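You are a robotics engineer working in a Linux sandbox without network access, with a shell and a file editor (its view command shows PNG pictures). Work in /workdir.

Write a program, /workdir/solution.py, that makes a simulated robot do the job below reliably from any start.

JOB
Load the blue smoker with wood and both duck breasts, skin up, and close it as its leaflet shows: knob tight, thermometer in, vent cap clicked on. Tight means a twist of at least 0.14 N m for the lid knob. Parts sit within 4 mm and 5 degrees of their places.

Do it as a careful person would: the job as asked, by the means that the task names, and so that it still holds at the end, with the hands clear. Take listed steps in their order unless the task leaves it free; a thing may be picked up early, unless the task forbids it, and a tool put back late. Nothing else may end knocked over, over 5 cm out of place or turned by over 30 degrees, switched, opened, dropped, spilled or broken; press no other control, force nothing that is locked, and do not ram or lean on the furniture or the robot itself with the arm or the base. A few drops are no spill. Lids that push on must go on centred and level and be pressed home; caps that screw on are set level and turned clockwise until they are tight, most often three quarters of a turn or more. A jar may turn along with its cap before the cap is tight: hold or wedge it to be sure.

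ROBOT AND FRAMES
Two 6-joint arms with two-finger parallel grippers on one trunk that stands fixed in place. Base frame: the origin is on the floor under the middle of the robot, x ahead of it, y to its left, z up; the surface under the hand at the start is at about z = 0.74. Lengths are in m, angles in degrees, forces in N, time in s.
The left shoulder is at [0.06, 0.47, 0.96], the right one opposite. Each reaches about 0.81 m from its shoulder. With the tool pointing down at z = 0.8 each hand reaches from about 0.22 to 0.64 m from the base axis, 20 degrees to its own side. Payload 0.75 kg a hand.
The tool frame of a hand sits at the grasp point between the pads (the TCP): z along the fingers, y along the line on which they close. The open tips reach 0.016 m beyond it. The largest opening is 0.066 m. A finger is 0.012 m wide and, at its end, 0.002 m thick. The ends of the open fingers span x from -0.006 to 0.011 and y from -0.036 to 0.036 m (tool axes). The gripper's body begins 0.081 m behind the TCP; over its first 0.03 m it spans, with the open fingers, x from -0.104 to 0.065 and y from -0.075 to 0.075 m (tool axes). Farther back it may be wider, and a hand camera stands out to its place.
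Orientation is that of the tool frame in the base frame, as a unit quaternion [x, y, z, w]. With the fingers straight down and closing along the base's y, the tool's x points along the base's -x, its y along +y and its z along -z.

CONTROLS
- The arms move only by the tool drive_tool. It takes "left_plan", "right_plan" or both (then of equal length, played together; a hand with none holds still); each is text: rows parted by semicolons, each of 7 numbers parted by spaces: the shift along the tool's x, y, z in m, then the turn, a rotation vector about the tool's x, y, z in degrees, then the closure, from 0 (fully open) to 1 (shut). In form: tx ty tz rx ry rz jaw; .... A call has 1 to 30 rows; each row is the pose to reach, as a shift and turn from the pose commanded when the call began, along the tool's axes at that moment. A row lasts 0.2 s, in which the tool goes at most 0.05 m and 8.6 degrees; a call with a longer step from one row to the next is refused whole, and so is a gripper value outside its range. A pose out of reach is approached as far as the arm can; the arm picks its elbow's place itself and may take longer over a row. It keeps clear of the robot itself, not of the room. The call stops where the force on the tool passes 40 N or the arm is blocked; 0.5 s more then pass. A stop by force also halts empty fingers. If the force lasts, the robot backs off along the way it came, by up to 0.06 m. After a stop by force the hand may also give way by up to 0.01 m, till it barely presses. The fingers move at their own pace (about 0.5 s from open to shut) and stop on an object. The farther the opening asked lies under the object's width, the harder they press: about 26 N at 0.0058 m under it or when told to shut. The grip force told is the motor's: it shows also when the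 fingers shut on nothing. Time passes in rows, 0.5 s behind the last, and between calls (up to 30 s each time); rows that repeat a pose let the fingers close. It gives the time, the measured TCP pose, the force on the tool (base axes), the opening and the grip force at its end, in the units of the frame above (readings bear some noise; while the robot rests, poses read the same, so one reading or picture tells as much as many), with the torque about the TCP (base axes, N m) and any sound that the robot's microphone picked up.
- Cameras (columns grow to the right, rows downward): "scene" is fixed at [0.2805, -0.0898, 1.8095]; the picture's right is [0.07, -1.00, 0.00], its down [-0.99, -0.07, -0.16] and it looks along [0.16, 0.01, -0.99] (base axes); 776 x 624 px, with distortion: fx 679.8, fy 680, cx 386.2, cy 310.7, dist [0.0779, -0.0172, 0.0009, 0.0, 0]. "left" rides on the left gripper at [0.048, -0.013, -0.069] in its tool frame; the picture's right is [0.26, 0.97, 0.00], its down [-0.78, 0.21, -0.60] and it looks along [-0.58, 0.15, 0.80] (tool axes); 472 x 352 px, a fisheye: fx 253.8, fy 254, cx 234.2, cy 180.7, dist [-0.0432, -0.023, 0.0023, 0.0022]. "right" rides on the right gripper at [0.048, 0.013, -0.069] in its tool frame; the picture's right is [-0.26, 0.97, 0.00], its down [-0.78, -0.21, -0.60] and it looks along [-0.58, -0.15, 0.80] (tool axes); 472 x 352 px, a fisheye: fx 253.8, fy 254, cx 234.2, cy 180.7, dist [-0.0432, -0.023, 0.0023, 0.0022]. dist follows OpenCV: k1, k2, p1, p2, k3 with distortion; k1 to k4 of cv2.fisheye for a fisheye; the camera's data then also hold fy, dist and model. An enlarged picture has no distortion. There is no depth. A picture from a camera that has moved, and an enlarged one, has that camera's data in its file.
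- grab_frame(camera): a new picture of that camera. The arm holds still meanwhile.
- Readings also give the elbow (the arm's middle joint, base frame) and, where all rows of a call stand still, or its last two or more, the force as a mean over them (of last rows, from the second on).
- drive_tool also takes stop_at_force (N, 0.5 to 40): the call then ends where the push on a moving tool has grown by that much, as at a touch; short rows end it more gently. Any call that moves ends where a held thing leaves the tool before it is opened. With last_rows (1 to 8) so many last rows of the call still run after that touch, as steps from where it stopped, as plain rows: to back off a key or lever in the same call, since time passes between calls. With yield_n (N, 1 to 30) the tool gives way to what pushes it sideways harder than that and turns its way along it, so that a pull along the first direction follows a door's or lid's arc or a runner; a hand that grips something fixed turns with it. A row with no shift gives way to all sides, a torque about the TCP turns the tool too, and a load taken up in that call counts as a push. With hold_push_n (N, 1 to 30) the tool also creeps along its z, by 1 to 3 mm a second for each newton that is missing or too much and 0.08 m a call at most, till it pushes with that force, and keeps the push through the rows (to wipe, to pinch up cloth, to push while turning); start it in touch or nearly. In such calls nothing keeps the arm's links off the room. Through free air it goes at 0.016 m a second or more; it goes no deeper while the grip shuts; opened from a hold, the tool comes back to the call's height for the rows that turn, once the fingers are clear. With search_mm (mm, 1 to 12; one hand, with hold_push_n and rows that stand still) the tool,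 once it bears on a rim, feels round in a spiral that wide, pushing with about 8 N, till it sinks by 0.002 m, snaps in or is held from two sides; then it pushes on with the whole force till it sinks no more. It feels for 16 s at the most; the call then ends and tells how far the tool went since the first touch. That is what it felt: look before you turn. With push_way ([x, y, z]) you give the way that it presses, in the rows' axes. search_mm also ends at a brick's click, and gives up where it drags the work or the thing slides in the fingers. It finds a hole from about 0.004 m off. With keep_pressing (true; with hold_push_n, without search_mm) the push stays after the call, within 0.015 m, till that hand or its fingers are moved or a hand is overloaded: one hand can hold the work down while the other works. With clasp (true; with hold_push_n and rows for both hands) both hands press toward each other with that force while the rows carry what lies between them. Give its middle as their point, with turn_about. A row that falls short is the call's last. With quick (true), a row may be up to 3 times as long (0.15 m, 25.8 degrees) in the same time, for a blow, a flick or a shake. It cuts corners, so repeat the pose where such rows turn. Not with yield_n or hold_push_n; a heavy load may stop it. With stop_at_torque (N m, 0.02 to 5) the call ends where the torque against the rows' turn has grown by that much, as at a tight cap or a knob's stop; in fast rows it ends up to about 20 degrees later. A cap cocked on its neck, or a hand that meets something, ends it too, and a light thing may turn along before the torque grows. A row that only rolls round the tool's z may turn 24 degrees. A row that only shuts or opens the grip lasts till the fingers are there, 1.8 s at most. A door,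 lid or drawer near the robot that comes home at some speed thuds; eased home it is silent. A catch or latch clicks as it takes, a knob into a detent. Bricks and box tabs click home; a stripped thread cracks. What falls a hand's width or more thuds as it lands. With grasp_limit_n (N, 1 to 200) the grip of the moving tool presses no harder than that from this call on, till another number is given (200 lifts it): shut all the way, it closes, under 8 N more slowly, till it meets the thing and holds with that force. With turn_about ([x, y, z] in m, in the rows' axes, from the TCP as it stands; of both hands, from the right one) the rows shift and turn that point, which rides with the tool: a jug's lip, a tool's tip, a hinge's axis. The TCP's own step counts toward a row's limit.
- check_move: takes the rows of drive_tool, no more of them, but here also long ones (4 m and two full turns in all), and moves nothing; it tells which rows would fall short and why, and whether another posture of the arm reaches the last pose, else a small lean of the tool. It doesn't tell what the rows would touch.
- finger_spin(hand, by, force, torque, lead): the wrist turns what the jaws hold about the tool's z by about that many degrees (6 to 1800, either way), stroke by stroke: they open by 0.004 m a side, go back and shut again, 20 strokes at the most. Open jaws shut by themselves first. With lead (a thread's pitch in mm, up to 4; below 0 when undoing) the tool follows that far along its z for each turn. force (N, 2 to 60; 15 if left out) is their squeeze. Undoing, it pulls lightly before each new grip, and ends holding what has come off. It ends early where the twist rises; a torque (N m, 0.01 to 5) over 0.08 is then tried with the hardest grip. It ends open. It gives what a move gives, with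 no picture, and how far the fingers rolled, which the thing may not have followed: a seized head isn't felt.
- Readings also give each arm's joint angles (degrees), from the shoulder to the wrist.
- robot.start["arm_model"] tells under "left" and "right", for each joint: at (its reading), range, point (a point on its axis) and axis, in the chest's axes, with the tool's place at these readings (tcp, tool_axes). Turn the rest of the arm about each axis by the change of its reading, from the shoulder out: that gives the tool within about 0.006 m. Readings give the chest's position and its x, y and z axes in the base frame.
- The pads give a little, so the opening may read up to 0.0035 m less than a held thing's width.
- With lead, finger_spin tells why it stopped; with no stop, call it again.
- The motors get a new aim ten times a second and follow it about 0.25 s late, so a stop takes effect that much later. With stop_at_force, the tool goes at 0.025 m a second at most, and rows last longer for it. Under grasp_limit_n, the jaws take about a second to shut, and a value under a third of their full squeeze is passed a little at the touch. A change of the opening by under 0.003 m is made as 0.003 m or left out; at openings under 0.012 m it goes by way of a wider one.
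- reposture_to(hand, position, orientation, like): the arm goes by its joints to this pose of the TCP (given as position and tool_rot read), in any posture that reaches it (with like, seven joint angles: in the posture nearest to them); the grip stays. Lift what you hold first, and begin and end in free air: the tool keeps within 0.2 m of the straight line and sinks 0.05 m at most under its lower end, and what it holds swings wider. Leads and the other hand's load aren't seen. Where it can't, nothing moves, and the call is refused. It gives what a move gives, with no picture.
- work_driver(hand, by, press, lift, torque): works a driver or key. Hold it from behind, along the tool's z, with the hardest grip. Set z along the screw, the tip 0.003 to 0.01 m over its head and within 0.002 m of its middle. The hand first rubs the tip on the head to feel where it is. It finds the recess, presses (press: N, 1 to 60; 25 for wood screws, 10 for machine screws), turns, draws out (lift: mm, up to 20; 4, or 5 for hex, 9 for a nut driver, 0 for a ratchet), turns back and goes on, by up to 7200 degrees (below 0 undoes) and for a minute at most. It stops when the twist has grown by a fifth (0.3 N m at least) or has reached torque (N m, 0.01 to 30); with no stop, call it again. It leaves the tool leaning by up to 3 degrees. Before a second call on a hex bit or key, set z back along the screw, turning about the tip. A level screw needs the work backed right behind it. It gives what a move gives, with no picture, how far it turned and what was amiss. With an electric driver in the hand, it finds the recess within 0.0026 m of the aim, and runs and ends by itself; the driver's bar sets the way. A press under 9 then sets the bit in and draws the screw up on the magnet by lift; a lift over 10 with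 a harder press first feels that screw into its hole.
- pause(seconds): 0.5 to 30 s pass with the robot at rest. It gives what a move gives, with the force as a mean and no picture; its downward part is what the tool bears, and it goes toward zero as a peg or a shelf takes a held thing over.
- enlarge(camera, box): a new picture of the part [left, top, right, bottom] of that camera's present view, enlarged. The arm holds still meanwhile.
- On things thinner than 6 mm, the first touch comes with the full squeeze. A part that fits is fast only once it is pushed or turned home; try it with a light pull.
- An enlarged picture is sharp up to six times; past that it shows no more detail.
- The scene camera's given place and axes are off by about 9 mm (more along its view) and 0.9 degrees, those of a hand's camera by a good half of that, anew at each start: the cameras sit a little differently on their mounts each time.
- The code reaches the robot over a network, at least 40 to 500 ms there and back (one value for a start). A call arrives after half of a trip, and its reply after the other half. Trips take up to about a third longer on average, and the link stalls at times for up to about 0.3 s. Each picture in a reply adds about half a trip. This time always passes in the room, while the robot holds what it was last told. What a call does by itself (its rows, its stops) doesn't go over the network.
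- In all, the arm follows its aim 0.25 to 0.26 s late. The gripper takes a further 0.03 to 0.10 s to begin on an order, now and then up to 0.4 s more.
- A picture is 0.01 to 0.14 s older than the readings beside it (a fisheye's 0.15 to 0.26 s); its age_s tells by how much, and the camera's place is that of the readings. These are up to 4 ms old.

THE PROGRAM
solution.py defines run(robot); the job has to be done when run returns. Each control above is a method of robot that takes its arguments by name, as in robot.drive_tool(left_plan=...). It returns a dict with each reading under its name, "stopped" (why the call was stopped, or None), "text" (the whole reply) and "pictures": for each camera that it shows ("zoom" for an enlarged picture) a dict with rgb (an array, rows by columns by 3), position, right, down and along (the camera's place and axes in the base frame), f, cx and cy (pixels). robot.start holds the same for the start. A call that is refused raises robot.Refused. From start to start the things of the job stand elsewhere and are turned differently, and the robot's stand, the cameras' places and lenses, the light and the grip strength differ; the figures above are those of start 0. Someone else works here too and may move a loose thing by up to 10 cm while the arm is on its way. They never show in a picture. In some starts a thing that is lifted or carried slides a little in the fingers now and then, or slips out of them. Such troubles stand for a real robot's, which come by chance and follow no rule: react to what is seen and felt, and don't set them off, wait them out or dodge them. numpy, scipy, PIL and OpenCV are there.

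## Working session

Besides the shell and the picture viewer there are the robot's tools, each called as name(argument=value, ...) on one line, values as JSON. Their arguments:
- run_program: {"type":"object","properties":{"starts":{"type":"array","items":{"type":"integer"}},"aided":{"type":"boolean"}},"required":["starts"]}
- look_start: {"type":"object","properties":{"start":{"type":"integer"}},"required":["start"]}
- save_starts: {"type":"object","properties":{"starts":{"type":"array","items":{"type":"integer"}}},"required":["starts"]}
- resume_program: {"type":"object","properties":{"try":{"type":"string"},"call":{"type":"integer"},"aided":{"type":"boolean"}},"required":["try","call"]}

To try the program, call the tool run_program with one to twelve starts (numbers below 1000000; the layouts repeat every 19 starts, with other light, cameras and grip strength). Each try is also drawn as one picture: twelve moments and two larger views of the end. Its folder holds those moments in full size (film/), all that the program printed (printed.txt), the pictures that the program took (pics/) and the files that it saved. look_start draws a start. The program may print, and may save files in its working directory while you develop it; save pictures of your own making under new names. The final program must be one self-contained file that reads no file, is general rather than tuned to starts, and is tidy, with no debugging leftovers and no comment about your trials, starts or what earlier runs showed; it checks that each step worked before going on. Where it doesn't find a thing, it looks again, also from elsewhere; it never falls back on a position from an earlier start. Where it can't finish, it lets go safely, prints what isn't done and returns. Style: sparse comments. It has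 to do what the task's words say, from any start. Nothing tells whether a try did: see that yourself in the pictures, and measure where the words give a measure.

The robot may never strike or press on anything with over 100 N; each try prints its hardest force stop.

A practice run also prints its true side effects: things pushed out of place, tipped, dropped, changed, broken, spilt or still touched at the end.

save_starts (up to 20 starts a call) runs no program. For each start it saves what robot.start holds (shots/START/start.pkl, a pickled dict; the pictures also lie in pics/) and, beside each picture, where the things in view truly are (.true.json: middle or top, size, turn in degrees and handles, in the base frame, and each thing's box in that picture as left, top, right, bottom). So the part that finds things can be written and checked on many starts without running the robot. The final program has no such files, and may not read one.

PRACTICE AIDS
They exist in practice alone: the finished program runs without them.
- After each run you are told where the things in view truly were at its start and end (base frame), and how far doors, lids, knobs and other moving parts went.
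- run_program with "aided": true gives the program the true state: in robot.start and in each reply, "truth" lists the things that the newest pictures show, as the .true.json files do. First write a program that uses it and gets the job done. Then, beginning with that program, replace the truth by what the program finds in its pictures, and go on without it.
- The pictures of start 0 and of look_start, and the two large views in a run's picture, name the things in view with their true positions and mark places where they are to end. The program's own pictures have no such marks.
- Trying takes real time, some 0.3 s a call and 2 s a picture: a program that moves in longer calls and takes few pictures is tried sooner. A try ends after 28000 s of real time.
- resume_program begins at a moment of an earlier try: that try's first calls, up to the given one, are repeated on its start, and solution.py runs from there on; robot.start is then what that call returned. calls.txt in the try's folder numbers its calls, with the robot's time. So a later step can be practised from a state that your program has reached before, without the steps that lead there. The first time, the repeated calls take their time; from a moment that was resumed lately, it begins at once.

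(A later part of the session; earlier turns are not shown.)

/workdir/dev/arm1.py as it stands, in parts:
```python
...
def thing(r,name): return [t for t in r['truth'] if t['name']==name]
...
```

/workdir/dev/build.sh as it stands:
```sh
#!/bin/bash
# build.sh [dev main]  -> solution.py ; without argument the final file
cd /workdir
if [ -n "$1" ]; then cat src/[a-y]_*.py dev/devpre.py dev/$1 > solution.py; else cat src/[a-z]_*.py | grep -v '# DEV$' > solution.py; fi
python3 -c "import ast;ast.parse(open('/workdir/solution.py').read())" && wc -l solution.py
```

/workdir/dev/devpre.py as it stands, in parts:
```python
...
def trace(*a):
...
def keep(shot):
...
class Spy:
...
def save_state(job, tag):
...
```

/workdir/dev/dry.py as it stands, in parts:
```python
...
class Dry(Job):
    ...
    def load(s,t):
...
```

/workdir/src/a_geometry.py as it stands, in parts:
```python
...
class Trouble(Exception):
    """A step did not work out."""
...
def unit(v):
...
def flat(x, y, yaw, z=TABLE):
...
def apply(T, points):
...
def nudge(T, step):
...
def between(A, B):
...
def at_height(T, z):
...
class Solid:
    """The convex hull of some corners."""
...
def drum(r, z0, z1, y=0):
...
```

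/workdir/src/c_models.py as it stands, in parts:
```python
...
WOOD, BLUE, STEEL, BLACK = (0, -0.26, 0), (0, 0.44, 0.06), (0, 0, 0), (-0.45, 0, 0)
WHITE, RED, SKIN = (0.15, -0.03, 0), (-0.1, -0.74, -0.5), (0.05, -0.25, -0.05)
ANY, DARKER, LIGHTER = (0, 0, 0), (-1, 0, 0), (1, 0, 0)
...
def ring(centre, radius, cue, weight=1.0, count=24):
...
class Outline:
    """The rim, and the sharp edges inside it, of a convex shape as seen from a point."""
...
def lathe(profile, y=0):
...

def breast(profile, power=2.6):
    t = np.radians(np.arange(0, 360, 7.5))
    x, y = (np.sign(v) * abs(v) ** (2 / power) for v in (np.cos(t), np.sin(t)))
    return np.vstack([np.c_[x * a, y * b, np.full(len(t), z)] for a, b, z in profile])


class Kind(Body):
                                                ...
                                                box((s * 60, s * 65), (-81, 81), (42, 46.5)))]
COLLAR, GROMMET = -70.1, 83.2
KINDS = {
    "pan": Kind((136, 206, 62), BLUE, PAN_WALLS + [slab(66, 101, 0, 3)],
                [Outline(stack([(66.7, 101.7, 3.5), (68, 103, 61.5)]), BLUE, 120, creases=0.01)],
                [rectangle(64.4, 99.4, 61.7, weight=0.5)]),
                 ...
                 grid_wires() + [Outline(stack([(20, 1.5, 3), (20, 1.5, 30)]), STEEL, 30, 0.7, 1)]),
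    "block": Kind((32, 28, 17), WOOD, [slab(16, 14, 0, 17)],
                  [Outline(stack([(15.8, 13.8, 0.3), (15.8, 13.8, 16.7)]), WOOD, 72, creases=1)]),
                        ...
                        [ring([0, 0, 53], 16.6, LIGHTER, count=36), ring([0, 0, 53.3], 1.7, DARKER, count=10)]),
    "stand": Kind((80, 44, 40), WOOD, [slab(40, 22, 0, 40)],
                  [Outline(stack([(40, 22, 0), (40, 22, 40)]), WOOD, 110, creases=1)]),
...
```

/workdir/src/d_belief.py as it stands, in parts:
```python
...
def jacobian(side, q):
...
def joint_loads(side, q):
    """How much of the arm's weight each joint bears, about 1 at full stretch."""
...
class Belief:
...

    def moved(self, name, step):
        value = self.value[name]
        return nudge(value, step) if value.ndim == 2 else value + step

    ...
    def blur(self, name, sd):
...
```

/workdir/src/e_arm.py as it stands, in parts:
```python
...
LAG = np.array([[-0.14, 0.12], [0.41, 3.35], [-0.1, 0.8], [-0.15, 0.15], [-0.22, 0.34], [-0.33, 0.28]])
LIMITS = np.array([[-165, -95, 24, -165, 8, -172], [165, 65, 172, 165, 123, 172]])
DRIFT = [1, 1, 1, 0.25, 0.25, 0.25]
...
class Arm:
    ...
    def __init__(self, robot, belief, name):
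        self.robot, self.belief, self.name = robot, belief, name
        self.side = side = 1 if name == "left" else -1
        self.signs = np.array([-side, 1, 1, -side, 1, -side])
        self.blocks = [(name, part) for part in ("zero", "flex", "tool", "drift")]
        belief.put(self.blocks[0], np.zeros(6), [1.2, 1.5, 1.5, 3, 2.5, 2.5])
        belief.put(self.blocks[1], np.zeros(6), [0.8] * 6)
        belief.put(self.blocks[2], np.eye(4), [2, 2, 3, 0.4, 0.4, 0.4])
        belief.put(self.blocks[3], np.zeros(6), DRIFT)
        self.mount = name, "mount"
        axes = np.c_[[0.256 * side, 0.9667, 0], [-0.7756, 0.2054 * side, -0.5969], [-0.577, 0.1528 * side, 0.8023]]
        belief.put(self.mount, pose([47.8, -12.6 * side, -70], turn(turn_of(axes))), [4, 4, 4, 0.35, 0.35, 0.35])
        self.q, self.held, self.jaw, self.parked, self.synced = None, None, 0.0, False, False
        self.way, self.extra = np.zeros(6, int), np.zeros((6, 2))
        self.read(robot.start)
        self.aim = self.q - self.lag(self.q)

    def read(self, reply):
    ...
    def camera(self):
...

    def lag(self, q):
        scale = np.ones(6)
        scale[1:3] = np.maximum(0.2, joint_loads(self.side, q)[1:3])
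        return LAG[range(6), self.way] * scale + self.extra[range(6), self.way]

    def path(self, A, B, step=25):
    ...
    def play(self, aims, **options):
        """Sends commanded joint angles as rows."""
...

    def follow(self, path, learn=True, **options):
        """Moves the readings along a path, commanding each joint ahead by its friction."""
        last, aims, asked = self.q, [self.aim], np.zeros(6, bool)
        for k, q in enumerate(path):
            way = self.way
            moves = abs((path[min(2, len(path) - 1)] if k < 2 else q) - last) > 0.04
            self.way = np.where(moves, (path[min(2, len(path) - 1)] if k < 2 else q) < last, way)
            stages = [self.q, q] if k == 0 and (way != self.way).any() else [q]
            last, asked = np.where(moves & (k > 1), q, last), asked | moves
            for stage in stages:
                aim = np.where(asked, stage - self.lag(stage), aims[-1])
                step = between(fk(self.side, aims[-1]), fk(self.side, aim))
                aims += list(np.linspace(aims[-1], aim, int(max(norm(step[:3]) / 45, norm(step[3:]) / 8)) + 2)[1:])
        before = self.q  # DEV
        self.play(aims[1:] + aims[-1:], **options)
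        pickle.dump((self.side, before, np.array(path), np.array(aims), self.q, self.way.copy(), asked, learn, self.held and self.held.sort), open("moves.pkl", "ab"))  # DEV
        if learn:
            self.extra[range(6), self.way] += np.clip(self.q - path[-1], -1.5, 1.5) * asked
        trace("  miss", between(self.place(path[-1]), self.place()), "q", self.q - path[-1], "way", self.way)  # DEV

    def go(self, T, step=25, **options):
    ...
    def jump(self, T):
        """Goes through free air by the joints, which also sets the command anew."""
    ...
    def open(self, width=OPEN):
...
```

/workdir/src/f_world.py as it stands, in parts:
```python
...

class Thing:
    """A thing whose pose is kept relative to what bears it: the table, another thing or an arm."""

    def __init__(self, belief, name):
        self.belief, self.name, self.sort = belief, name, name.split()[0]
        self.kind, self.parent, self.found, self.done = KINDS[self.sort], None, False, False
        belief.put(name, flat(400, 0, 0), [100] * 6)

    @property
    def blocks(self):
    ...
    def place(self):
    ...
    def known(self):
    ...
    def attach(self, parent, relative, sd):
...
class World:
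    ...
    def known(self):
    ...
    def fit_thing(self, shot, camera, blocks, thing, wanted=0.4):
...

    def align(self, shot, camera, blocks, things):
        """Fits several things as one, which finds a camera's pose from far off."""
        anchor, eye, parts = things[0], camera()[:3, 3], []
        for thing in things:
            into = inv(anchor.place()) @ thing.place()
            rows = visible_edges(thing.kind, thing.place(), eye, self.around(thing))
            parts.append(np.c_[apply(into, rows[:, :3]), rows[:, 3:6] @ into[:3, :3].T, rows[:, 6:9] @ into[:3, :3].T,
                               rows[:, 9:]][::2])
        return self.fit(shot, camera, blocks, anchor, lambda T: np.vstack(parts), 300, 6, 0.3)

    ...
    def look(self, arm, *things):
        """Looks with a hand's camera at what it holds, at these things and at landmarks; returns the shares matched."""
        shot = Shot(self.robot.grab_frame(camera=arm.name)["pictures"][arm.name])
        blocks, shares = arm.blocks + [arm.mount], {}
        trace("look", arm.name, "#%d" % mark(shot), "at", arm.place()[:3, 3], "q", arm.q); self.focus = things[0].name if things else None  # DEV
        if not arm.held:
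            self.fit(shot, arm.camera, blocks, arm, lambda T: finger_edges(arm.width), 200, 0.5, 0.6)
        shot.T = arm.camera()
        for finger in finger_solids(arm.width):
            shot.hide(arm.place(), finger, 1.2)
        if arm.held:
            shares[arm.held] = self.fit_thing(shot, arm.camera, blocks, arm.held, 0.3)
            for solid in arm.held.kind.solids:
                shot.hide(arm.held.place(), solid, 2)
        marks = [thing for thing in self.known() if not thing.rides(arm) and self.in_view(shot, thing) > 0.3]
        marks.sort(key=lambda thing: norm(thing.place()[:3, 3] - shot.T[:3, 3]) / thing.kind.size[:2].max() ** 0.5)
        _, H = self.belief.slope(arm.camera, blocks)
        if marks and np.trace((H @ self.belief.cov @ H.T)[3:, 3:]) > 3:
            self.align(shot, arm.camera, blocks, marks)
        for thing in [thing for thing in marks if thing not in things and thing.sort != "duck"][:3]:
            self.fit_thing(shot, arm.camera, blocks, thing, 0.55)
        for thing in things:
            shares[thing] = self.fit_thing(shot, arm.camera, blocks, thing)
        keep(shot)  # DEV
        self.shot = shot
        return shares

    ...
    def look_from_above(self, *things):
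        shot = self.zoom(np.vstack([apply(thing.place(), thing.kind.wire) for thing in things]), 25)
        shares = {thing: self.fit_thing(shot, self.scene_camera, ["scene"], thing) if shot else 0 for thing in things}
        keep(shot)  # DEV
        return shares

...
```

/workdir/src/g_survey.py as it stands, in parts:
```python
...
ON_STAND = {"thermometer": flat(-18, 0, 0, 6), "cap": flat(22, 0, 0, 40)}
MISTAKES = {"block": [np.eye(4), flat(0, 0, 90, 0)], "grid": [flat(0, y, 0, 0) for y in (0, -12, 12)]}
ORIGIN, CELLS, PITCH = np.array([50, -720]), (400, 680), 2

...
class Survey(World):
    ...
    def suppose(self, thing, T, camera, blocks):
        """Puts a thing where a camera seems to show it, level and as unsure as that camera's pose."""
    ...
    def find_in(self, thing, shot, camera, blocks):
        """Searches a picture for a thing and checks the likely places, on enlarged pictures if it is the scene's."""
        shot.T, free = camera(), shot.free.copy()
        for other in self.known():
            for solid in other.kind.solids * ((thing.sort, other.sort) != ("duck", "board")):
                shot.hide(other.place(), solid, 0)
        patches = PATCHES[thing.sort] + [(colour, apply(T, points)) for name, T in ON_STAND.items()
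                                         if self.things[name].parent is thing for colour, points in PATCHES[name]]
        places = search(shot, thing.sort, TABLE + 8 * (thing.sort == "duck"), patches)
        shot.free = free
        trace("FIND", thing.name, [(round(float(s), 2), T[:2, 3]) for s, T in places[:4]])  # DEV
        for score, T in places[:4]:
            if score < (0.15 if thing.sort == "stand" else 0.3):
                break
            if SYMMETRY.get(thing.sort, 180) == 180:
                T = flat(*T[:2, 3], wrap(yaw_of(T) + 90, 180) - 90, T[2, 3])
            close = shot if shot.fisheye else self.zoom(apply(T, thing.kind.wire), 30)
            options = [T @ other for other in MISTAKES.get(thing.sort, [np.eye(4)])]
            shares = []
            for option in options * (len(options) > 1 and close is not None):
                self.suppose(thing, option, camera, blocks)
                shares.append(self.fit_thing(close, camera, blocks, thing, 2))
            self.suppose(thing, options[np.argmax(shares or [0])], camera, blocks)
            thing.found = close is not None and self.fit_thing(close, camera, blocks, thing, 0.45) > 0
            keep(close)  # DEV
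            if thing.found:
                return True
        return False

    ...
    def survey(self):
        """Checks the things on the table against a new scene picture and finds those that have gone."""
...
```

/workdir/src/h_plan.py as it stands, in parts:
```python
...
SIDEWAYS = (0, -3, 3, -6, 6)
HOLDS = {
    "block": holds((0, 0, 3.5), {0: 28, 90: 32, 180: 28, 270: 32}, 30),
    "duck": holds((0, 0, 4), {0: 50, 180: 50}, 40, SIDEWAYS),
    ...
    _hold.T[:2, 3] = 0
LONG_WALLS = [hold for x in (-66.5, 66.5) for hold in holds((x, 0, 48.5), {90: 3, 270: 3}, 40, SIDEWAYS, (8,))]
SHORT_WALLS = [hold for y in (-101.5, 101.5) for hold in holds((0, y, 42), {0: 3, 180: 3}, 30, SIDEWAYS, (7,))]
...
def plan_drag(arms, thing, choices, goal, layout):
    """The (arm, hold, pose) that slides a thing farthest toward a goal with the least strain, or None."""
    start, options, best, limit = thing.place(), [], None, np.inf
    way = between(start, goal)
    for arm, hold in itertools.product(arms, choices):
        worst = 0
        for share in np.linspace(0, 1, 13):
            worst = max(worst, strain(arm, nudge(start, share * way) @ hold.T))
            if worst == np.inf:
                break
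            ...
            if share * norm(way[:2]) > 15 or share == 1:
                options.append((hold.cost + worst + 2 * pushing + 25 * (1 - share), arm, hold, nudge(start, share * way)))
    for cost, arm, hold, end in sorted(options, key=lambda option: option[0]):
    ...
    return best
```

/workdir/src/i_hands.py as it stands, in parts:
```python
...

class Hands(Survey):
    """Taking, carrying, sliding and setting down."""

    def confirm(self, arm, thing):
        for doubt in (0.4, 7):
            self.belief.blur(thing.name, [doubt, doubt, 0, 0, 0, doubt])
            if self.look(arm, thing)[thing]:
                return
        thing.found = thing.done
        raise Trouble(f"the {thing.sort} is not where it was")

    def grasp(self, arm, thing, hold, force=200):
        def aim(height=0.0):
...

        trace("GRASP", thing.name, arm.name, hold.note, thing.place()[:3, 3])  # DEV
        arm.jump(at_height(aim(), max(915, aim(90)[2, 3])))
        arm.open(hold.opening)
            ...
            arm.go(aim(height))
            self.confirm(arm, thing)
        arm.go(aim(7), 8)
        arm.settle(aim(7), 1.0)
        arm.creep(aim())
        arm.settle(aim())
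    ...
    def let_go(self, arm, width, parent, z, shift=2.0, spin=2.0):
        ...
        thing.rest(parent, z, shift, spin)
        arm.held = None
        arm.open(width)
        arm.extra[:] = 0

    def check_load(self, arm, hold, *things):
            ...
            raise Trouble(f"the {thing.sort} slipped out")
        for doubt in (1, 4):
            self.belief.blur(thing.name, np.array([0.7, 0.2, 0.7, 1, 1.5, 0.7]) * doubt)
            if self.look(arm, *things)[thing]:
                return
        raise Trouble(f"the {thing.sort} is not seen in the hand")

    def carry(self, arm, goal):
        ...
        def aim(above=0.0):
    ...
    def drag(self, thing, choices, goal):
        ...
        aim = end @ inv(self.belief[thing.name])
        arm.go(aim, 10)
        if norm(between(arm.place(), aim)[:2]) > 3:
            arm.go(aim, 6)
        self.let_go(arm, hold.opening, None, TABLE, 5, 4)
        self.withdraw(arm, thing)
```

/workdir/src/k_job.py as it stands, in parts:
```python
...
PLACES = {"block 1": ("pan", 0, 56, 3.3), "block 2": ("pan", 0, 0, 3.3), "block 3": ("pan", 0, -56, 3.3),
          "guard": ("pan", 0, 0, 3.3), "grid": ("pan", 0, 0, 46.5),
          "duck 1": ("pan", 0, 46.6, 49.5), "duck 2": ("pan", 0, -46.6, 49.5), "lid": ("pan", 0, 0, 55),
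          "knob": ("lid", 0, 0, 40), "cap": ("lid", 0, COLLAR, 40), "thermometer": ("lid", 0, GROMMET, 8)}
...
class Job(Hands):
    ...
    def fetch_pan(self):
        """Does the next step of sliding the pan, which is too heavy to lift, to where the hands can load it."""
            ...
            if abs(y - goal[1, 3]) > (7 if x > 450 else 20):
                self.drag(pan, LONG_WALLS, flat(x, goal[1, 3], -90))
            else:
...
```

View /workdir/dev/v.png

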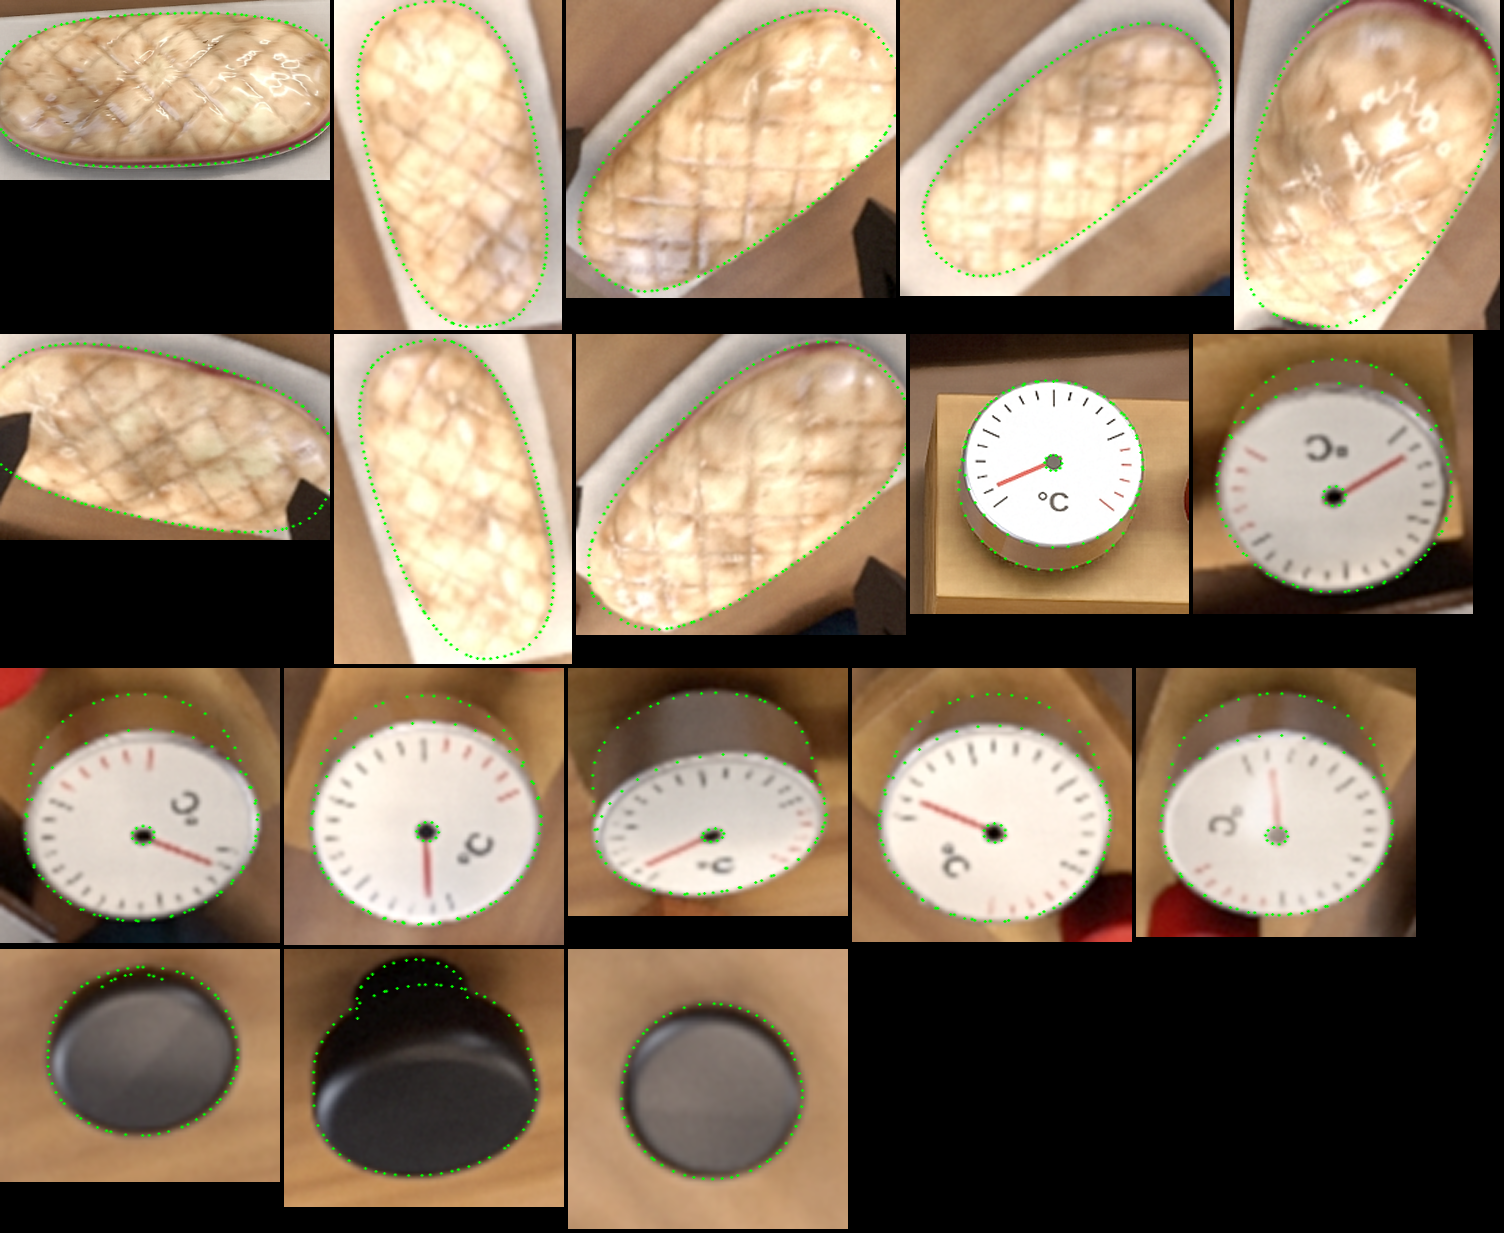

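```bash
cd /workdir
python3 - <<'E'
import re
p='/workdir/src/c_models.py'; s=open(p).read()
s=s.replace('''def breast(profile, power=2.6):''','''def breast(profile, power=2.7):''')
s=s.replace('''COLLAR, GROMMET = -70.1, 83.2
''','''COLLAR, GROMMET = -70.1, 83.2
BLOCK = np.array([[s * x * k, s * y * k, z] for x, y in ((15.95, 12.45), (-14.4, 14)) for s in (-1, 1)
                  for k, z in ((0.98, 0.1), (1, 16.8))])
''')
a=s.index('    "block": Kind('); b=s.index('    "stand": Kind(')
s=s[:a]+'''    "block": Kind((32, 28, 17), WOOD, [Solid(BLOCK)], [Outline(BLOCK, WOOD, 72, creases=1)]),
    "duck": Kind((112, 50, 26), SKIN, [Solid(breast([(55, 24, 0), (55, 24, 14), (35, 13, 25)])[::3])],
                 [Outline(breast([(52.6, 22.2, 0), (55.6, 25.2, 6), (55.6, 25.2, 11), (53.2, 22.8, 18.6),
                                  (39.6, 16.2, 24.5)]), SKIN, 80)]),
    "knob": Kind((36, 36, 28), BLACK, [drum(17.5, 14, 27.5), drum(10, 0, 14)],
                 [Outline(lathe([(15, 14), (17, 15), (17.9, 17), (17.9, 25), (17, 27.1), (15, 28)]), BLACK, 60)]),
    "cap": Kind((24, 24, 17), RED, [drum(12, 0, 17)],
                [Outline(lathe([(11.9, 0), (11.9, 15.3), (11.4, 16.4), (10.3, 16.9)]), RED, 50)]),
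    "thermometer": Kind((36, 36, 53), STEEL, [drum(18, 40, 52.4), drum(2, 0, 40)],
                        [Outline(lathe([(18, 40), (18, 52.4)]), STEEL, 30, 0.4)],
                        [ring([0, 0, 52.4], 17.8, LIGHTER, count=48), ring([0, 0, 52.8], 1.7, DARKER, count=10)]),
'''+s[b:]
open(p,'w').write(s)

p='/workdir/src/h_plan.py'; s=open(p).read()
s=s.replace('{0: 28, 90: 32, 180: 28, 270: 32}','{-3: 26.5, 87: 30.3, 177: 26.5, 267: 30.3}')
open(p,'w').write(s)

p='/workdir/src/g_survey.py'; s=open(p).read()
s=s.replace('''MISTAKES = {"block": [np.eye(4), flat(0, 0, 90, 0)], "grid": [flat(0, y, 0, 0) for y in (0, -12, 12)]}
''','')
a=s.index('            options = [T @ other'); b=s.index('            keep(close)')
s=s[:a]+'''            self.suppose(thing, T, camera, blocks)
            thing.found = close is not None and self.locate(close, camera, blocks, thing, 0.45, doubts=(0,)) > 0
'''+s[b:]
open(p,'w').write(s)

p='/workdir/src/f_world.py'; s=open(p).read()
s=s.replace('''class Thing:
''','''MISTAKES = {"block": [flat(0, 0, 90, 0)], "grid": [flat(0, -12, 0, 0), flat(0, 12, 0, 0)]}


class Thing:
''',1)
s=s.replace('''    def align(self''','''    def locate(self, shot, camera, blocks, thing, wanted=0.4, doubts=(0, 4)):
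        """Fits a thing as well as can be, trying with more doubt and from the poses it is easily mistaken for."""
        belief, loose = self.belief, isinstance(thing.parent, Arm)
        before = best = belief.save()
        most = 0
        for doubt in doubts:
            for mistake in [np.eye(4)] + MISTAKES.get(thing.sort, []) * (thing.parent is None):
                belief.restore(before)
                belief.value[thing.name] = belief[thing.name] @ mistake
                belief.blur(thing.name, doubt * np.array([1, 0.3, 1, 1, 1.5, 0.7] if loose else [1, 1, 0, 0, 0, 1]))
                if doubt and len(blocks) > 1:
                    belief.blur(blocks[3], np.multiply(DRIFT, 2))
                share = self.fit_thing(shot, camera, blocks, thing, wanted)
                if share > most + 0.04:
                    most, best = share, belief.save()
            if most > 0.72:
                break
        belief.restore(best)
        shot.T = camera()
        return most

    def align(self''')
s=s.replace('shares[arm.held] = self.fit_thing(shot, arm.camera, blocks, arm.held, 0.3)','shares[arm.held] = self.locate(shot, arm.camera, blocks, arm.held, 0.3)')
s=s.replace('''            shares[thing] = self.fit_thing(shot, arm.camera, blocks, thing)''','''            shares[thing] = self.locate(shot, arm.camera, blocks, thing)''')
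s=s.replace('''shares = {thing: self.fit_thing(shot, self.scene_camera, ["scene"], thing) if shot else 0 for thing in things}''','''shares = {thing: self.fit_thing(shot, self.scene_camera, ["scene"], thing) if shot else 0 for thing in things}''')
open(p,'w').write(s)

p='/workdir/src/d_belief.py'; s=open(p).read()
s=s.replace('''    def moved(self''','''    def save(self):
        return dict(self.value), self.cov.copy()

    def restore(self, saved):
        self.value, self.cov = dict(saved[0]), saved[1].copy()

    def moved(self''')
open(p,'w').write(s)

p='/workdir/src/i_hands.py'; s=open(p).read()
s=s.replace('''        for doubt in (0.4, 7):
            self.belief.blur(thing.name, [doubt, doubt, 0, 0, 0, doubt])
            if self.look(arm, thing)[thing]:
                return
        thing.found = thing.done
        raise Trouble(f"the {thing.sort} is not where it was")
''','''        self.belief.blur(thing.name, [0.4, 0.4, 0, 0, 0, 0.4])
        if not self.look(arm, thing)[thing]:
            thing.found = thing.done
            raise Trouble(f"the {thing.sort} is not where it was")
''')
s=s.replace('''        arm.jump(at_height(aim(), max(915''','''        planned = thing.place()
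        arm.jump(at_height(aim(), max(915''')
s=s.replace('''            self.confirm(arm, thing)
        arm.go(aim(7), 8)''','''            self.confirm(arm, thing)
            if norm(between(planned, thing.place())) > 20:
                raise Trouble(f"the {thing.sort} stands otherwise than planned")
        arm.go(aim(7), 8)''')
s=s.replace('''        for doubt in (1, 4):
            self.belief.blur(thing.name, np.array([0.7, 0.2, 0.7, 1, 1.5, 0.7]) * doubt)
            if self.look(arm, *things)[thing]:
                return
        raise Trouble(f"the {thing.sort} is not seen in the hand")
''','''        self.belief.blur(thing.name, [0.7, 0.2, 0.7, 1, 1.5, 0.7])
        if not self.look(arm, *things)[thing]:
            raise Trouble(f"the {thing.sort} is not seen in the hand")
''')
open(p,'w').write(s)
E
cat > dev/main_a.py <<'E'

def run(robot):
    robot=Spy(robot); j=_JOB[0]=Job(robot)
    for n,T in ON_STAND.items(): j.things[n].attach(j.things['stand'],T,[1,1,.3,.5,.5,2])
    bad=0
    while bad<4:
        try:
            j.survey()
            if not any(t.done for t in j.known()) and j.fetch_pan(): continue
            n=[n for n in PLACES if not j.things[n].done][0]; save_state(j,'before '+n)
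            if j.load(j.things[n]): save_state(j,'end'); break
        except Trouble as e:
            print('!!!',str(e)[:150]); trace('!!!',e); bad+=1
            if any(a.held for a in j.arms): break
            for a in j.arms:
                if a.jaw==1: a.open(a.width+10)
E
dev/build.sh main_a.py; cd dev; timeout 500 python3 dry.py 3 8 4 16 18
```

```text
1591 solution.py
3 6s stand>r(180,0,0)(305,-200,-90)c0 block 2>r(267,0,0)(230,-170,-69)c1 guard>r(90,30,0)(335,-485,180)c3 drag pan l(90,40,-3)(587,-31) drag pan r(0,-15,0)(328,-31) drag pan r(0,-10,0)(305,-31) bl:r(0,0)104/68 bl:r(5,0)119/77 bl:r(0,0)92/87 gu:r(0,0)137/78 gr:r(-10,3)57/63 du:l(10,0)116/60 du:l(0,0)82/64 li:l(10,0)66/66 kn:r(0,0)137/75 ca:r(0,0)120/86 th:r(0,0)114/58
8 7s stand>r(0,0,0)(425,-275,-90)c0 block 1>r(177,0,0)(320,10,2)c0 block 2>r(-3,5,0)(260,-260,157)c0 block 3>r(87,5,0)(245,10,43)c0 guard>r(270,-15,0)(335,-455,0)c1 drag pan r(90,30,0)(586,-122) drag pan r(180,0,0)(328,-122) drag pan r(0,0,0)(305,-122) bl:r(5,0)69/95 bl:r(0,0)134/101 bl:r(5,0)78/108 gu:r(0,0)137/101 gr:r(0,0)62/100 du:l(35,-3)106/57 du:r(-15,0)52/120 li:l(30,0)62/65 kn:r(0,0)125/99 ca:r(0,0)107/108 th:r(0,0)103/84
4 16s stand>r(0,0,0)(425,-200,-90)c0 block 1>l(87,0,0)(335,85,-20)c0 block 2>r(177,15,0)(380,-425,-132)c2 block 3>r(-3,30,0)(335,-485,55)c4 !!! there is no room for the grid
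16 11s stand>l(180,-10,0)(290,175,-90)c0 knob>l(0,0,0)(275,280,68)c0 block 1>r(-3,0,0)(425,-110,129)c0 block 2>r(-3,0,0)(275,-110,4)c0 drag guard l(90,40,-3)(470,13) guard>r(90,30,3)(305,-215,-90)c4 drag pan l(90,40,0)(606,18) drag pan l(0,30,0)(355,18) drag pan l(180,-15,0)(305,18) bl:r(10,0)87/57 bl:r(0,0)103/63 !!! no hand can bring the block
18 3s stand>r(180,0,0)(260,10,-90)c0 guard>r(270,-20,0)(305,-410,0)c1 drag pan r(90,30,0)(587,-144) drag pan r(180,0,0)(328,-144) drag pan r(0,0,0)(305,-144) bl:r(-5,0)60/93 bl:r(0,0)115/106 bl:r(5,0)106/112 gu:r(0,0)142/106 gr:r(0,0)65/105 !!! no hand can bring the duck
```

run_program(starts=[3], aided=true)

```text
start 3: the program ran to its end; ended at 166 s after 113 calls; force stops 1, the hardest at 40 N; side effects: sm pan is still touched; picture: runs/019_start3/film.png
truly, at the start (base frame, m): smoker pan middle [0.587, 0.066, 0.771], turned -88.0 degrees; cherry wood block middle [0.383, -0.21, 0.748], turned -95.0 degrees; cherry wood block middle [0.33, -0.076, 0.748], turned -69.0 degrees; cherry wood block middle [0.439, -0.209, 0.748], turned 155.0 degrees; drip guard middle [0.583, -0.099, 0.758], turned -91.0 degrees; wire smoker grid middle [0.599, -0.25, 0.755], turned -88.0 degrees; cured duck breast middle [0.394, 0.267, 0.761], turned -85.0 degrees; cured duck breast middle [0.412, 0.125, 0.761], turned -81.0 degrees; smoker lid middle [0.591, 0.262, 0.766], turned -96.0 degrees; lid thermometer middle [0.441, -0.072, 0.772], turned -107.0 degrees; lid knob middle [0.294, -0.327, 0.754], turned 175.0 degrees; vent cap middle [0.429, -0.11, 0.788], turned 73.0 degrees; thermometer stand middle [0.436, -0.089, 0.76], turned -107.0 degrees; smoked duck chunk middle [0.449, -0.374, 0.762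], turned 99.0 degrees; smoked duck chunk middle [0.523, -0.374, 0.762], turned 90.0 degrees; narrow meat board middle [0.403, 0.196, 0.744], turned -83.0 degrees
truly, at the end (base frame, m): smoker pan middle [0.602, 0.024, 0.771], turned -89.0 degrees; cherry wood block middle [0.383, -0.21, 0.748], turned -95.0 degrees; cherry wood block middle [0.39, -0.153, 0.748], turned -67.0 degrees; cherry wood block middle [0.439, -0.209, 0.748], turned 155.0 degrees; drip guard middle [0.33, -0.483, 0.758], turned 179.0 degrees; wire smoker grid middle [0.599, -0.25, 0.755], turned -88.0 degrees; cured duck breast middle [0.394, 0.267, 0.761], turned -85.0 degrees; cured duck breast middle [0.412, 0.125, 0.761], turned -81.0 degrees; smoker lid middle [0.591, 0.262, 0.766], turned -96.0 degrees; lid thermometer middle [0.304, -0.167, 0.772], turned -91.0 degrees; lid knob middle [0.294, -0.327, 0.754], turned 175.0 degrees; vent cap middle [0.303, -0.207, 0.788], turned 89.0 degrees; narrow meat board middle [0.403, 0.196, 0.744], turned -83.0 degrees; duck smoker leaflet middle [0.835, 0.012, 0.873], turned -90.0 degrees; thermometer stand middle [0.304, -0.185, 0.76], turned -91.0 degrees
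!!! the block is not where it was
!!! the left arm stopped: stopped in row 13 (left hand): the force on the tool passed its limit at 40 N (the readings are from after the stop); the comman
```

```bash
cd /workdir/runs/019_start3 && grep -nE "GRASP|FIND block|AUDIT|REST|!!!|grasp miss" trace.txt | cut -c1-170 | tail -n +4; tail -8 trace.txt | cut -c1-420
```

```text
45:15 GRASP stand right (180, 0, 0, 8) [431.8 -88.3 740. ]
86:28   AUDIT stand vs world err [4.  2.  0.1] yaw 0.6 tilt est 0.0 true 0 
87:28   grasp miss [-0.2  0.2 -1.1  0.   0.3  0.1]
106:35   AUDIT stand vs world err [ 2.5  1.  -0.6] yaw 1.3 tilt est 0.4 true 0 
114:37   AUDIT stand vs world err [ 1.8  0.5 -0.1] yaw 1.0 tilt est 0.2 true 1 
141:47   AUDIT stand vs world err [ 1.7  0.9 -0. ] yaw 0.9 tilt est 0.0 true 0 
160:51 GRASP block 2 right (267, 5, 0, 8) [330.4 -74.  739.9]
184:58 !!! the block is not where it was
202:62 FIND block 2 [(0.69, array([ 394., -148.])), (0.35, array([ 500., -436.])), (0.32, array([ 460., -380.])), (0.31, array([ 450., -364.]))]
206:63 GRASP guard right (90, 30, 0, 10) [586.5 -93.2 740. ]
242:76   AUDIT guard vs world err [2.  4.8 0.4] yaw 0.7 tilt est 0.1 true 0 
243:76   grasp miss [-0.4 -0.2 -1.8  0.2  0.  -0. ]
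260:84   AUDIT guard vs world err [ 4.6 -2.  -2.2] yaw 0.6 tilt est 2.4 true 2 
265:86   AUDIT guard vs world err [ 5.2 -1.9 -2.3] yaw 0.9 tilt est 0.2 true 0 
283:93   AUDIT guard vs world err [ 5.2 -1.4  0.4] yaw 0.6 tilt est 0.0 true 0 
302:97 GRASP pan left (90, 40, -3, 8) [586.5  70.7 740. ]
337:111   AUDIT pan vs world err [ 0.4  4.  -0. ] yaw 0.7 tilt est 0.0 true 0 
338:111   grasp miss [ 1.6  2.4  1.1 -0.   0.1  0. ]
341:113 !!! the left arm stopped: stopped in row 13 (left hand): the force on the tool passed its limit at 40 N (the readings are from after the stop); the commanded pose
111   fit left ok 0.97 102 [-0. -0.  0. -0.  0. -0.] sd [0.5 0.2 0.3 0.1 0.2 0.3]
111   fit pan ok 0.58 35 [-0.1 -0.1 -0.  -0.   0.  -0.1] sd [1.5 0.7 0.9 0.2 0.3 0.3]
111   fit pan ok 0.58 34 [-0.2 -0.1 -0.  -0.   0.  -0.2] sd [4.8 4.6 2.3 0.6 0.6 4. ]
111   AUDIT pan vs world err [ 0.4  4.  -0. ] yaw 0.7 tilt est 0.0 true 0 
111   grasp miss [ 1.6  2.4  1.1 -0.   0.1  0. ]
112 play left 5 dev [ 0.   0.2  0.3 -0.6 -0.3  1.4] F [-2.5  1.2  4.8] w 3.2 {'grasp_limit_n': 200} 
113 play left 18 dev [ 4.3 -5.1 11.8  4.5 -4.  -3. ] F [ 20.1 -19.5  -1.2] w 2.9 {} stopped in row 13 (left hand): the force on the tool passed its limit at 40 N (the readings are from after the stop); the commanded pose is now the measured one
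113 !!! the left arm stopped: stopped in row 13 (left hand): the force on the tool passed its limit at 40 N (the readings are from after the stop); the commanded pose is now the measured one
```

```bash
cd /workdir/runs/019_start3 && ls film; sed -n 300,341p trace.txt | grep -E "play|miss|jump" | cut -c1-200; grep -A3 -E "^(119|142|162) play" ../013_start0/trace.txt | cut -c1-200
```

```text
00_0s.png
01_17s.png
02_28s.png
03_46s.png
04_57s.png
05_75s.png
06_88s.png
07_100s.png
08_112s.png
09_135s.png
10_143s.png
11_166s.png
98 jump left [574.6 137.4 915. ] q [-40.7  36.3  72.9  36.6  44.3 -65.6] miss [ 0.  -0.2  0.2 -0.3 -0.1  0.1] 
99 play left 3 dev [-0.1  0.3  0.9 -0.3 -0.   0.2] F [-15.2  10.1   1.1] w 18.7 {'grasp_limit_n': 200} 
101 play left 7 dev [-0.2  0.2  0.2 -0.1  0.2  0.1] F [ 3.7 -4.   3.6] w 18.7 {} 
101   miss [-1.3 -0.2 -0.5 -0.1  0.1 -0.1] q [-0.1 -0.1  0.3  0.  -0.2 -0.1] way [0 0 0 0 1 1]
103 play left 4 dev [-0.1  0.6  0.3 -0.9  0.7  0.7] F [-12.7  10.1   4.9] w 18.7 {} 
103   miss [-2.   2.8 -5.2  0.5  0.9  0.3] q [ 0.1  0.3  0.1 -0.7  0.5  0.6] way [0 0 0 0 1 1]
105 play left 4 dev [-0.1  0.4  0.1 -0.7  0.6  0.6] F [-5.   3.3  5.1] w 18.7 {} 
105   miss [ 1.6 -0.4  2.6 -0.2 -0.3  0. ] q [ 0.1 -0.1 -0.2  0.2 -0.1 -0.1] way [0 0 0 0 1 1]
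106 play left 4 dev [ 0.2  0.3  0.1  0.1 -0.2 -0.4] F [ 2.  -0.1  4.6] w 18.7 {} 
106   miss [ 0.6  0.2  1.3 -0.2 -0.1  0.1] q [ 0.1 -0.1 -0.  -0.  -0.  -0.1] way [1 0 0 1 0 0]
107 play left 5 dev [ 0.2  0.2  0.2 -0.3 -0.   0. ] F [ 1.8 -2.6  4.2] w 18.7 {} 
107   miss [ 1.1 -2.   2.2 -0.6 -0.5 -0.2] q [ 0.  -0.2  0.1  0.4 -0.7 -0.5] way [1 0 0 0 1 1]
108 play left 4 dev [ 0.1  0.4  0.3  0.1 -0.2 -0. ] F [-3.   3.9  5.3] w 18.7 {} 
108   miss [-1.6  0.1 -2.9  0.4  0.3 -0.3] q [-0.1  0.2  0.1 -0.1  0.1  0.3] way [1 0 0 1 0 0]
109 play left 4 dev [-0.1  2.8  0.3 -0.3 -0.1  0.1] F [10.7 -8.4 -8.5] w 18.7 {} 
109   miss [ 0.5 -0.4  2.  -0.2 -0.1 -0.1] q [ 0.  -0.2  0.  -0.  -0.1  0.1] way [0 1 0 0 1 1]
110 play left 3 dev [ 0.2  0.2  0.3 -0.6 -0.2  0.7] F [ 2.8 -3.5  4.1] w 18.7 {} 
110   miss [1.6 2.3 1.  0.  0.1 0. ] q [ 0.3 -0.1  0.  -0.4 -0.1  0.6] way [0 0 0 0 0 1]
111   grasp miss [ 1.6  2.4  1.1 -0.   0.1  0. ]
112 play left 5 dev [ 0.   0.2  0.3 -0.6 -0.3  1.4] F [-2.5  1.2  4.8] w 3.2 {'grasp_limit_n': 200} 
113 play left 18 dev [ 4.3 -5.1 11.8  4.5 -4.  -3. ] F [ 20.1 -19.5  -1.2] w 2.9 {} stopped in row 13 (left hand): the force on the tool passed its limit at 40 N (the readings are from after the stop)
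119 play right 5 dev [-0.1  0.6  0.4 -0.1  0.1 -0.2] F [3.7 2.4 5.4] w 2.8 {'grasp_limit_n': 200} 
120 play right 17 dev [ 1.6  2.6  0.1  0.6 -0.5 -1. ] F [ 8.1 13.8 -5.9] w 2.8 {} 
120   miss [-7.7 15.1 -0.4  0.3 -0.3  2.4] q [ 1.5 -0.1  0.5  0.1 -1.1 -0.7] way [1 1 0 1 1 0]
121 play right 8 dev [ 1.9  0.7  0.7  0.4 -0.4 -0.9] F [-11.8   1.3   2. ] w 3.1 {} 
--
142 play right 5 dev [ 0.2  0.3  0.8 -0.3 -0.3  0.1] F [-8.9 -6.7  3.6] w 2.8 {'grasp_limit_n': 200} 
143 play right 30 dev [-1.5  2.4 -0.2 -0.6 -0.3 -0.4] F [17.   8.5 -3.6] w 3.1 {} 
144 play right 13 dev [-0.9  2.2  0.1 -0.6 -0.4 -0. ] F [12.6 10.3 -3.5] w 2.8 {} 
144   miss [ 5.3 -5.  -3.6 -0.7 -0.2 -0.1] q [-0.8  0.4  0.2 -0.7 -0.1 -0.1] way [0 1 0 1 1 0]
--
162 play right 5 dev [-0.2  0.4 -0.1  0.2  0.3 -0.5] F [3.2 3.2 7. ] w 2.8 {'grasp_limit_n': 200} 
163 play right 7 dev [-1.1  2.7 -0.3 -0.6  0.1 -0.1] F [20.  11.  -6.5] w 2.8 {} 
163   miss [ 8.1 -5.9  0.3 -0.3 -0.8 -0.8] q [-0.8  0.  -0.1 -0.9 -0.3  0.5] way [0 1 0 1 1 0]
164 play right 6 dev [-0.9  2.4  0.1 -0.8 -0.5  0.2] F [15.9  8.2 -8.8] w 2.8 {} 
```

View /workdir/runs/019_start3/film.png

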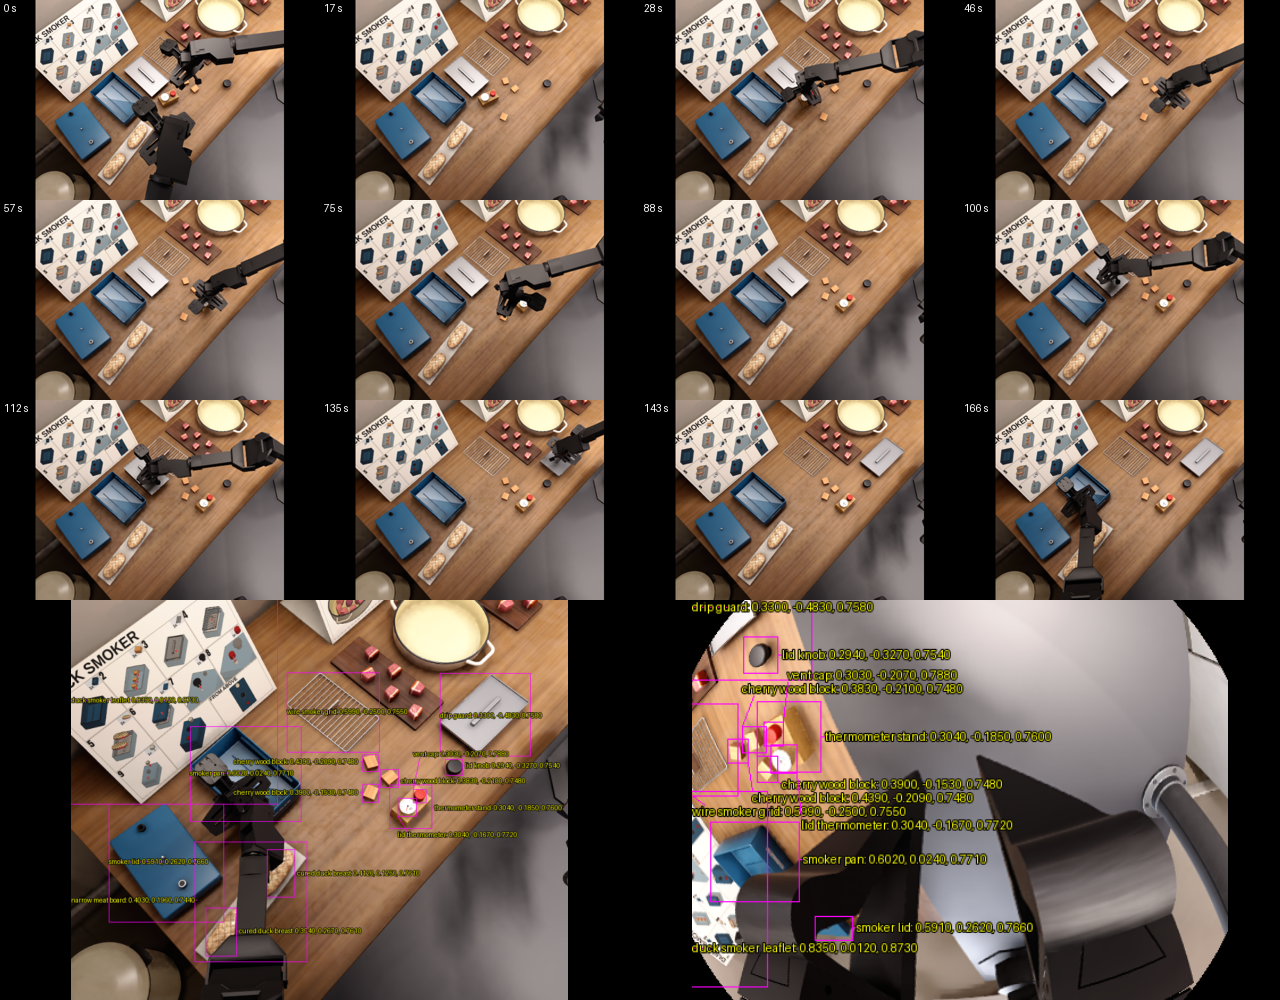

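```bash
cd /workdir && python3 - <<'E'
p='/workdir/src/e_arm.py'; s=open(p).read()
s=s.replace('''LIMITS =''','''GIVE = np.array([0.23, 0.24, 0.24, 0.5, 0.5, 0.5])  # degrees per N m
LIMITS =''',1)
s=s.replace('''        self.way, self.extra = np.zeros(6, int), np.zeros((6, 2))
        self.read(robot.start)''','''        self.way, self.extra, self.load = np.zeros(6, int), np.zeros((6, 2)), np.zeros(3)
        self.read(robot.start)''')
s=s.replace('''    def lag(self, q):
        scale = np.ones(6)
        scale[1:3] = np.maximum(0.2, joint_loads(self.side, q)[1:3])
        return LAG[range(6), self.way] * scale + self.extra[range(6), self.way]
''','''    def lag(self, q, way=None):
        way, scale = self.way if way is None else way, np.ones(6)
        scale[1:3] = np.maximum(0.2, joint_loads(self.side, q)[1:3])
        torque = np.degrees(self.load @ jacobian(self.side, q)[:3]) / 1000
        return LAG[range(6), way] * scale + self.extra[range(6), way] + GIVE * torque
''')
s=s.replace('''    def follow(self''','''    def relax(self):
        """Takes the strain off the arm, so that it stays put when it lets go."""
        self.load, self.extra = np.zeros(3), np.zeros((6, 2))
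        self.play(list(np.linspace(self.aim, self.q - (self.lag(self.q, 0) + self.lag(self.q, 1)) / 2, 4)[1:]))

    def follow(self''')
open(p,'w').write(s)

p='/workdir/src/i_hands.py'; s=open(p).read()
s=s.replace('''        arm.held = None
        arm.open(width)
        arm.extra[:] = 0
''','''        arm.held = None
        arm.relax()
        arm.open(width)
''')
s=s.replace('''        arm.go(aim, 10)
        if norm(between(arm.place(), aim)[:2]) > 3:
            arm.go(aim, 6)
''','''        arm.load = unit(arm.place()[:3, 3] - aim[:3, 3]) * 10 * MASSES[thing.sort]
        try:
            way = between(arm.place(), aim)
            if norm(way[:2]) > 40:
                arm.go(nudge(aim, -way * 25 / norm(way[:2])), 10)
            arm.go(aim, 6)
        except Stopped:
            pass
''')
s=s.replace('''class Hands(''','''MASSES = {"pan": 1.2, "guard": 0.2}


class Hands(''')
open(p,'w').write(s)

p='/workdir/src/h_plan.py'; s=open(p).read()
s=s.replace('{90: 3, 270: 3}, 40, SIDEWAYS, (8,))','{90: 3, 270: 3}, 45, SIDEWAYS, (8,))')
s=s.replace('''options.append((hold.cost + worst + 2 * pushing''','''options.append((hold.cost / 2 + worst + 3 * worst ** 2 + 2 * pushing''')
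open(p,'w').write(s)

p='/workdir/src/k_job.py'; s=open(p).read()
s=s.replace('''                self.drag(pan, LONG_WALLS, flat(x, goal[1, 3], -90))''','''                board = self.things["board"]
                nearest = apply(board.place(), board.kind.wire)[:, 0].max() + 118
                self.drag(pan, LONG_WALLS, flat(np.clip(nearest, x - 0.15 * abs(y - goal[1, 3]), x), goal[1, 3], -90))''')
open(p,'w').write(s)
E
dev/build.sh main_a.py; cd dev; timeout 500 python3 dry.py 3 1 2 7 10 15 17 | grep -oE "^[0-9]+ |drag pan [^ ]* "| tr '\n' ' '
```

```text
1608 solution.py
3  drag pan l(90,40,-6)(572,-31)  drag pan r(180,25,3)(327,-31)  drag pan r(0,-10,0)(305,-31)  1  drag pan l(90,40,-6)(589,-12)  drag pan r(90,40,3)(588,-50)  drag pan r(0,-15,0)(329,-50)  drag pan r(0,-5,0)(305,-50)  2  drag pan l(90,40,-6)(589,-18)  drag pan r(90,40,0)(587,-27)  drag pan r(180,25,0)(352,-27)  drag pan r(180,20,0)(305,-27)  7  drag pan l(90,40,-6)(582,-26)  drag pan r(90,35,0)(580,-35)  drag pan r(180,25,3)(328,-35)  drag pan r(0,-10,0)(305,-35)  10  drag pan l(90,40,3)(589,17)  drag pan l(0,30,-3)(352,17)  drag pan l(0,20,0)(305,17)  15  drag pan l(90,40,-6)(586,-20)  drag pan r(90,35,3)(580,-62)  drag pan r(0,-15,0)(328,-62)  drag pan r(0,-5,0)(305,-62)  17  drag pan l(90,40,-6)(595,-12)  drag pan r(90,40,3)(581,-101)  drag pan r(180,5,0)(328,-101)  drag pan r(0,0,0)(305,-101)  
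```

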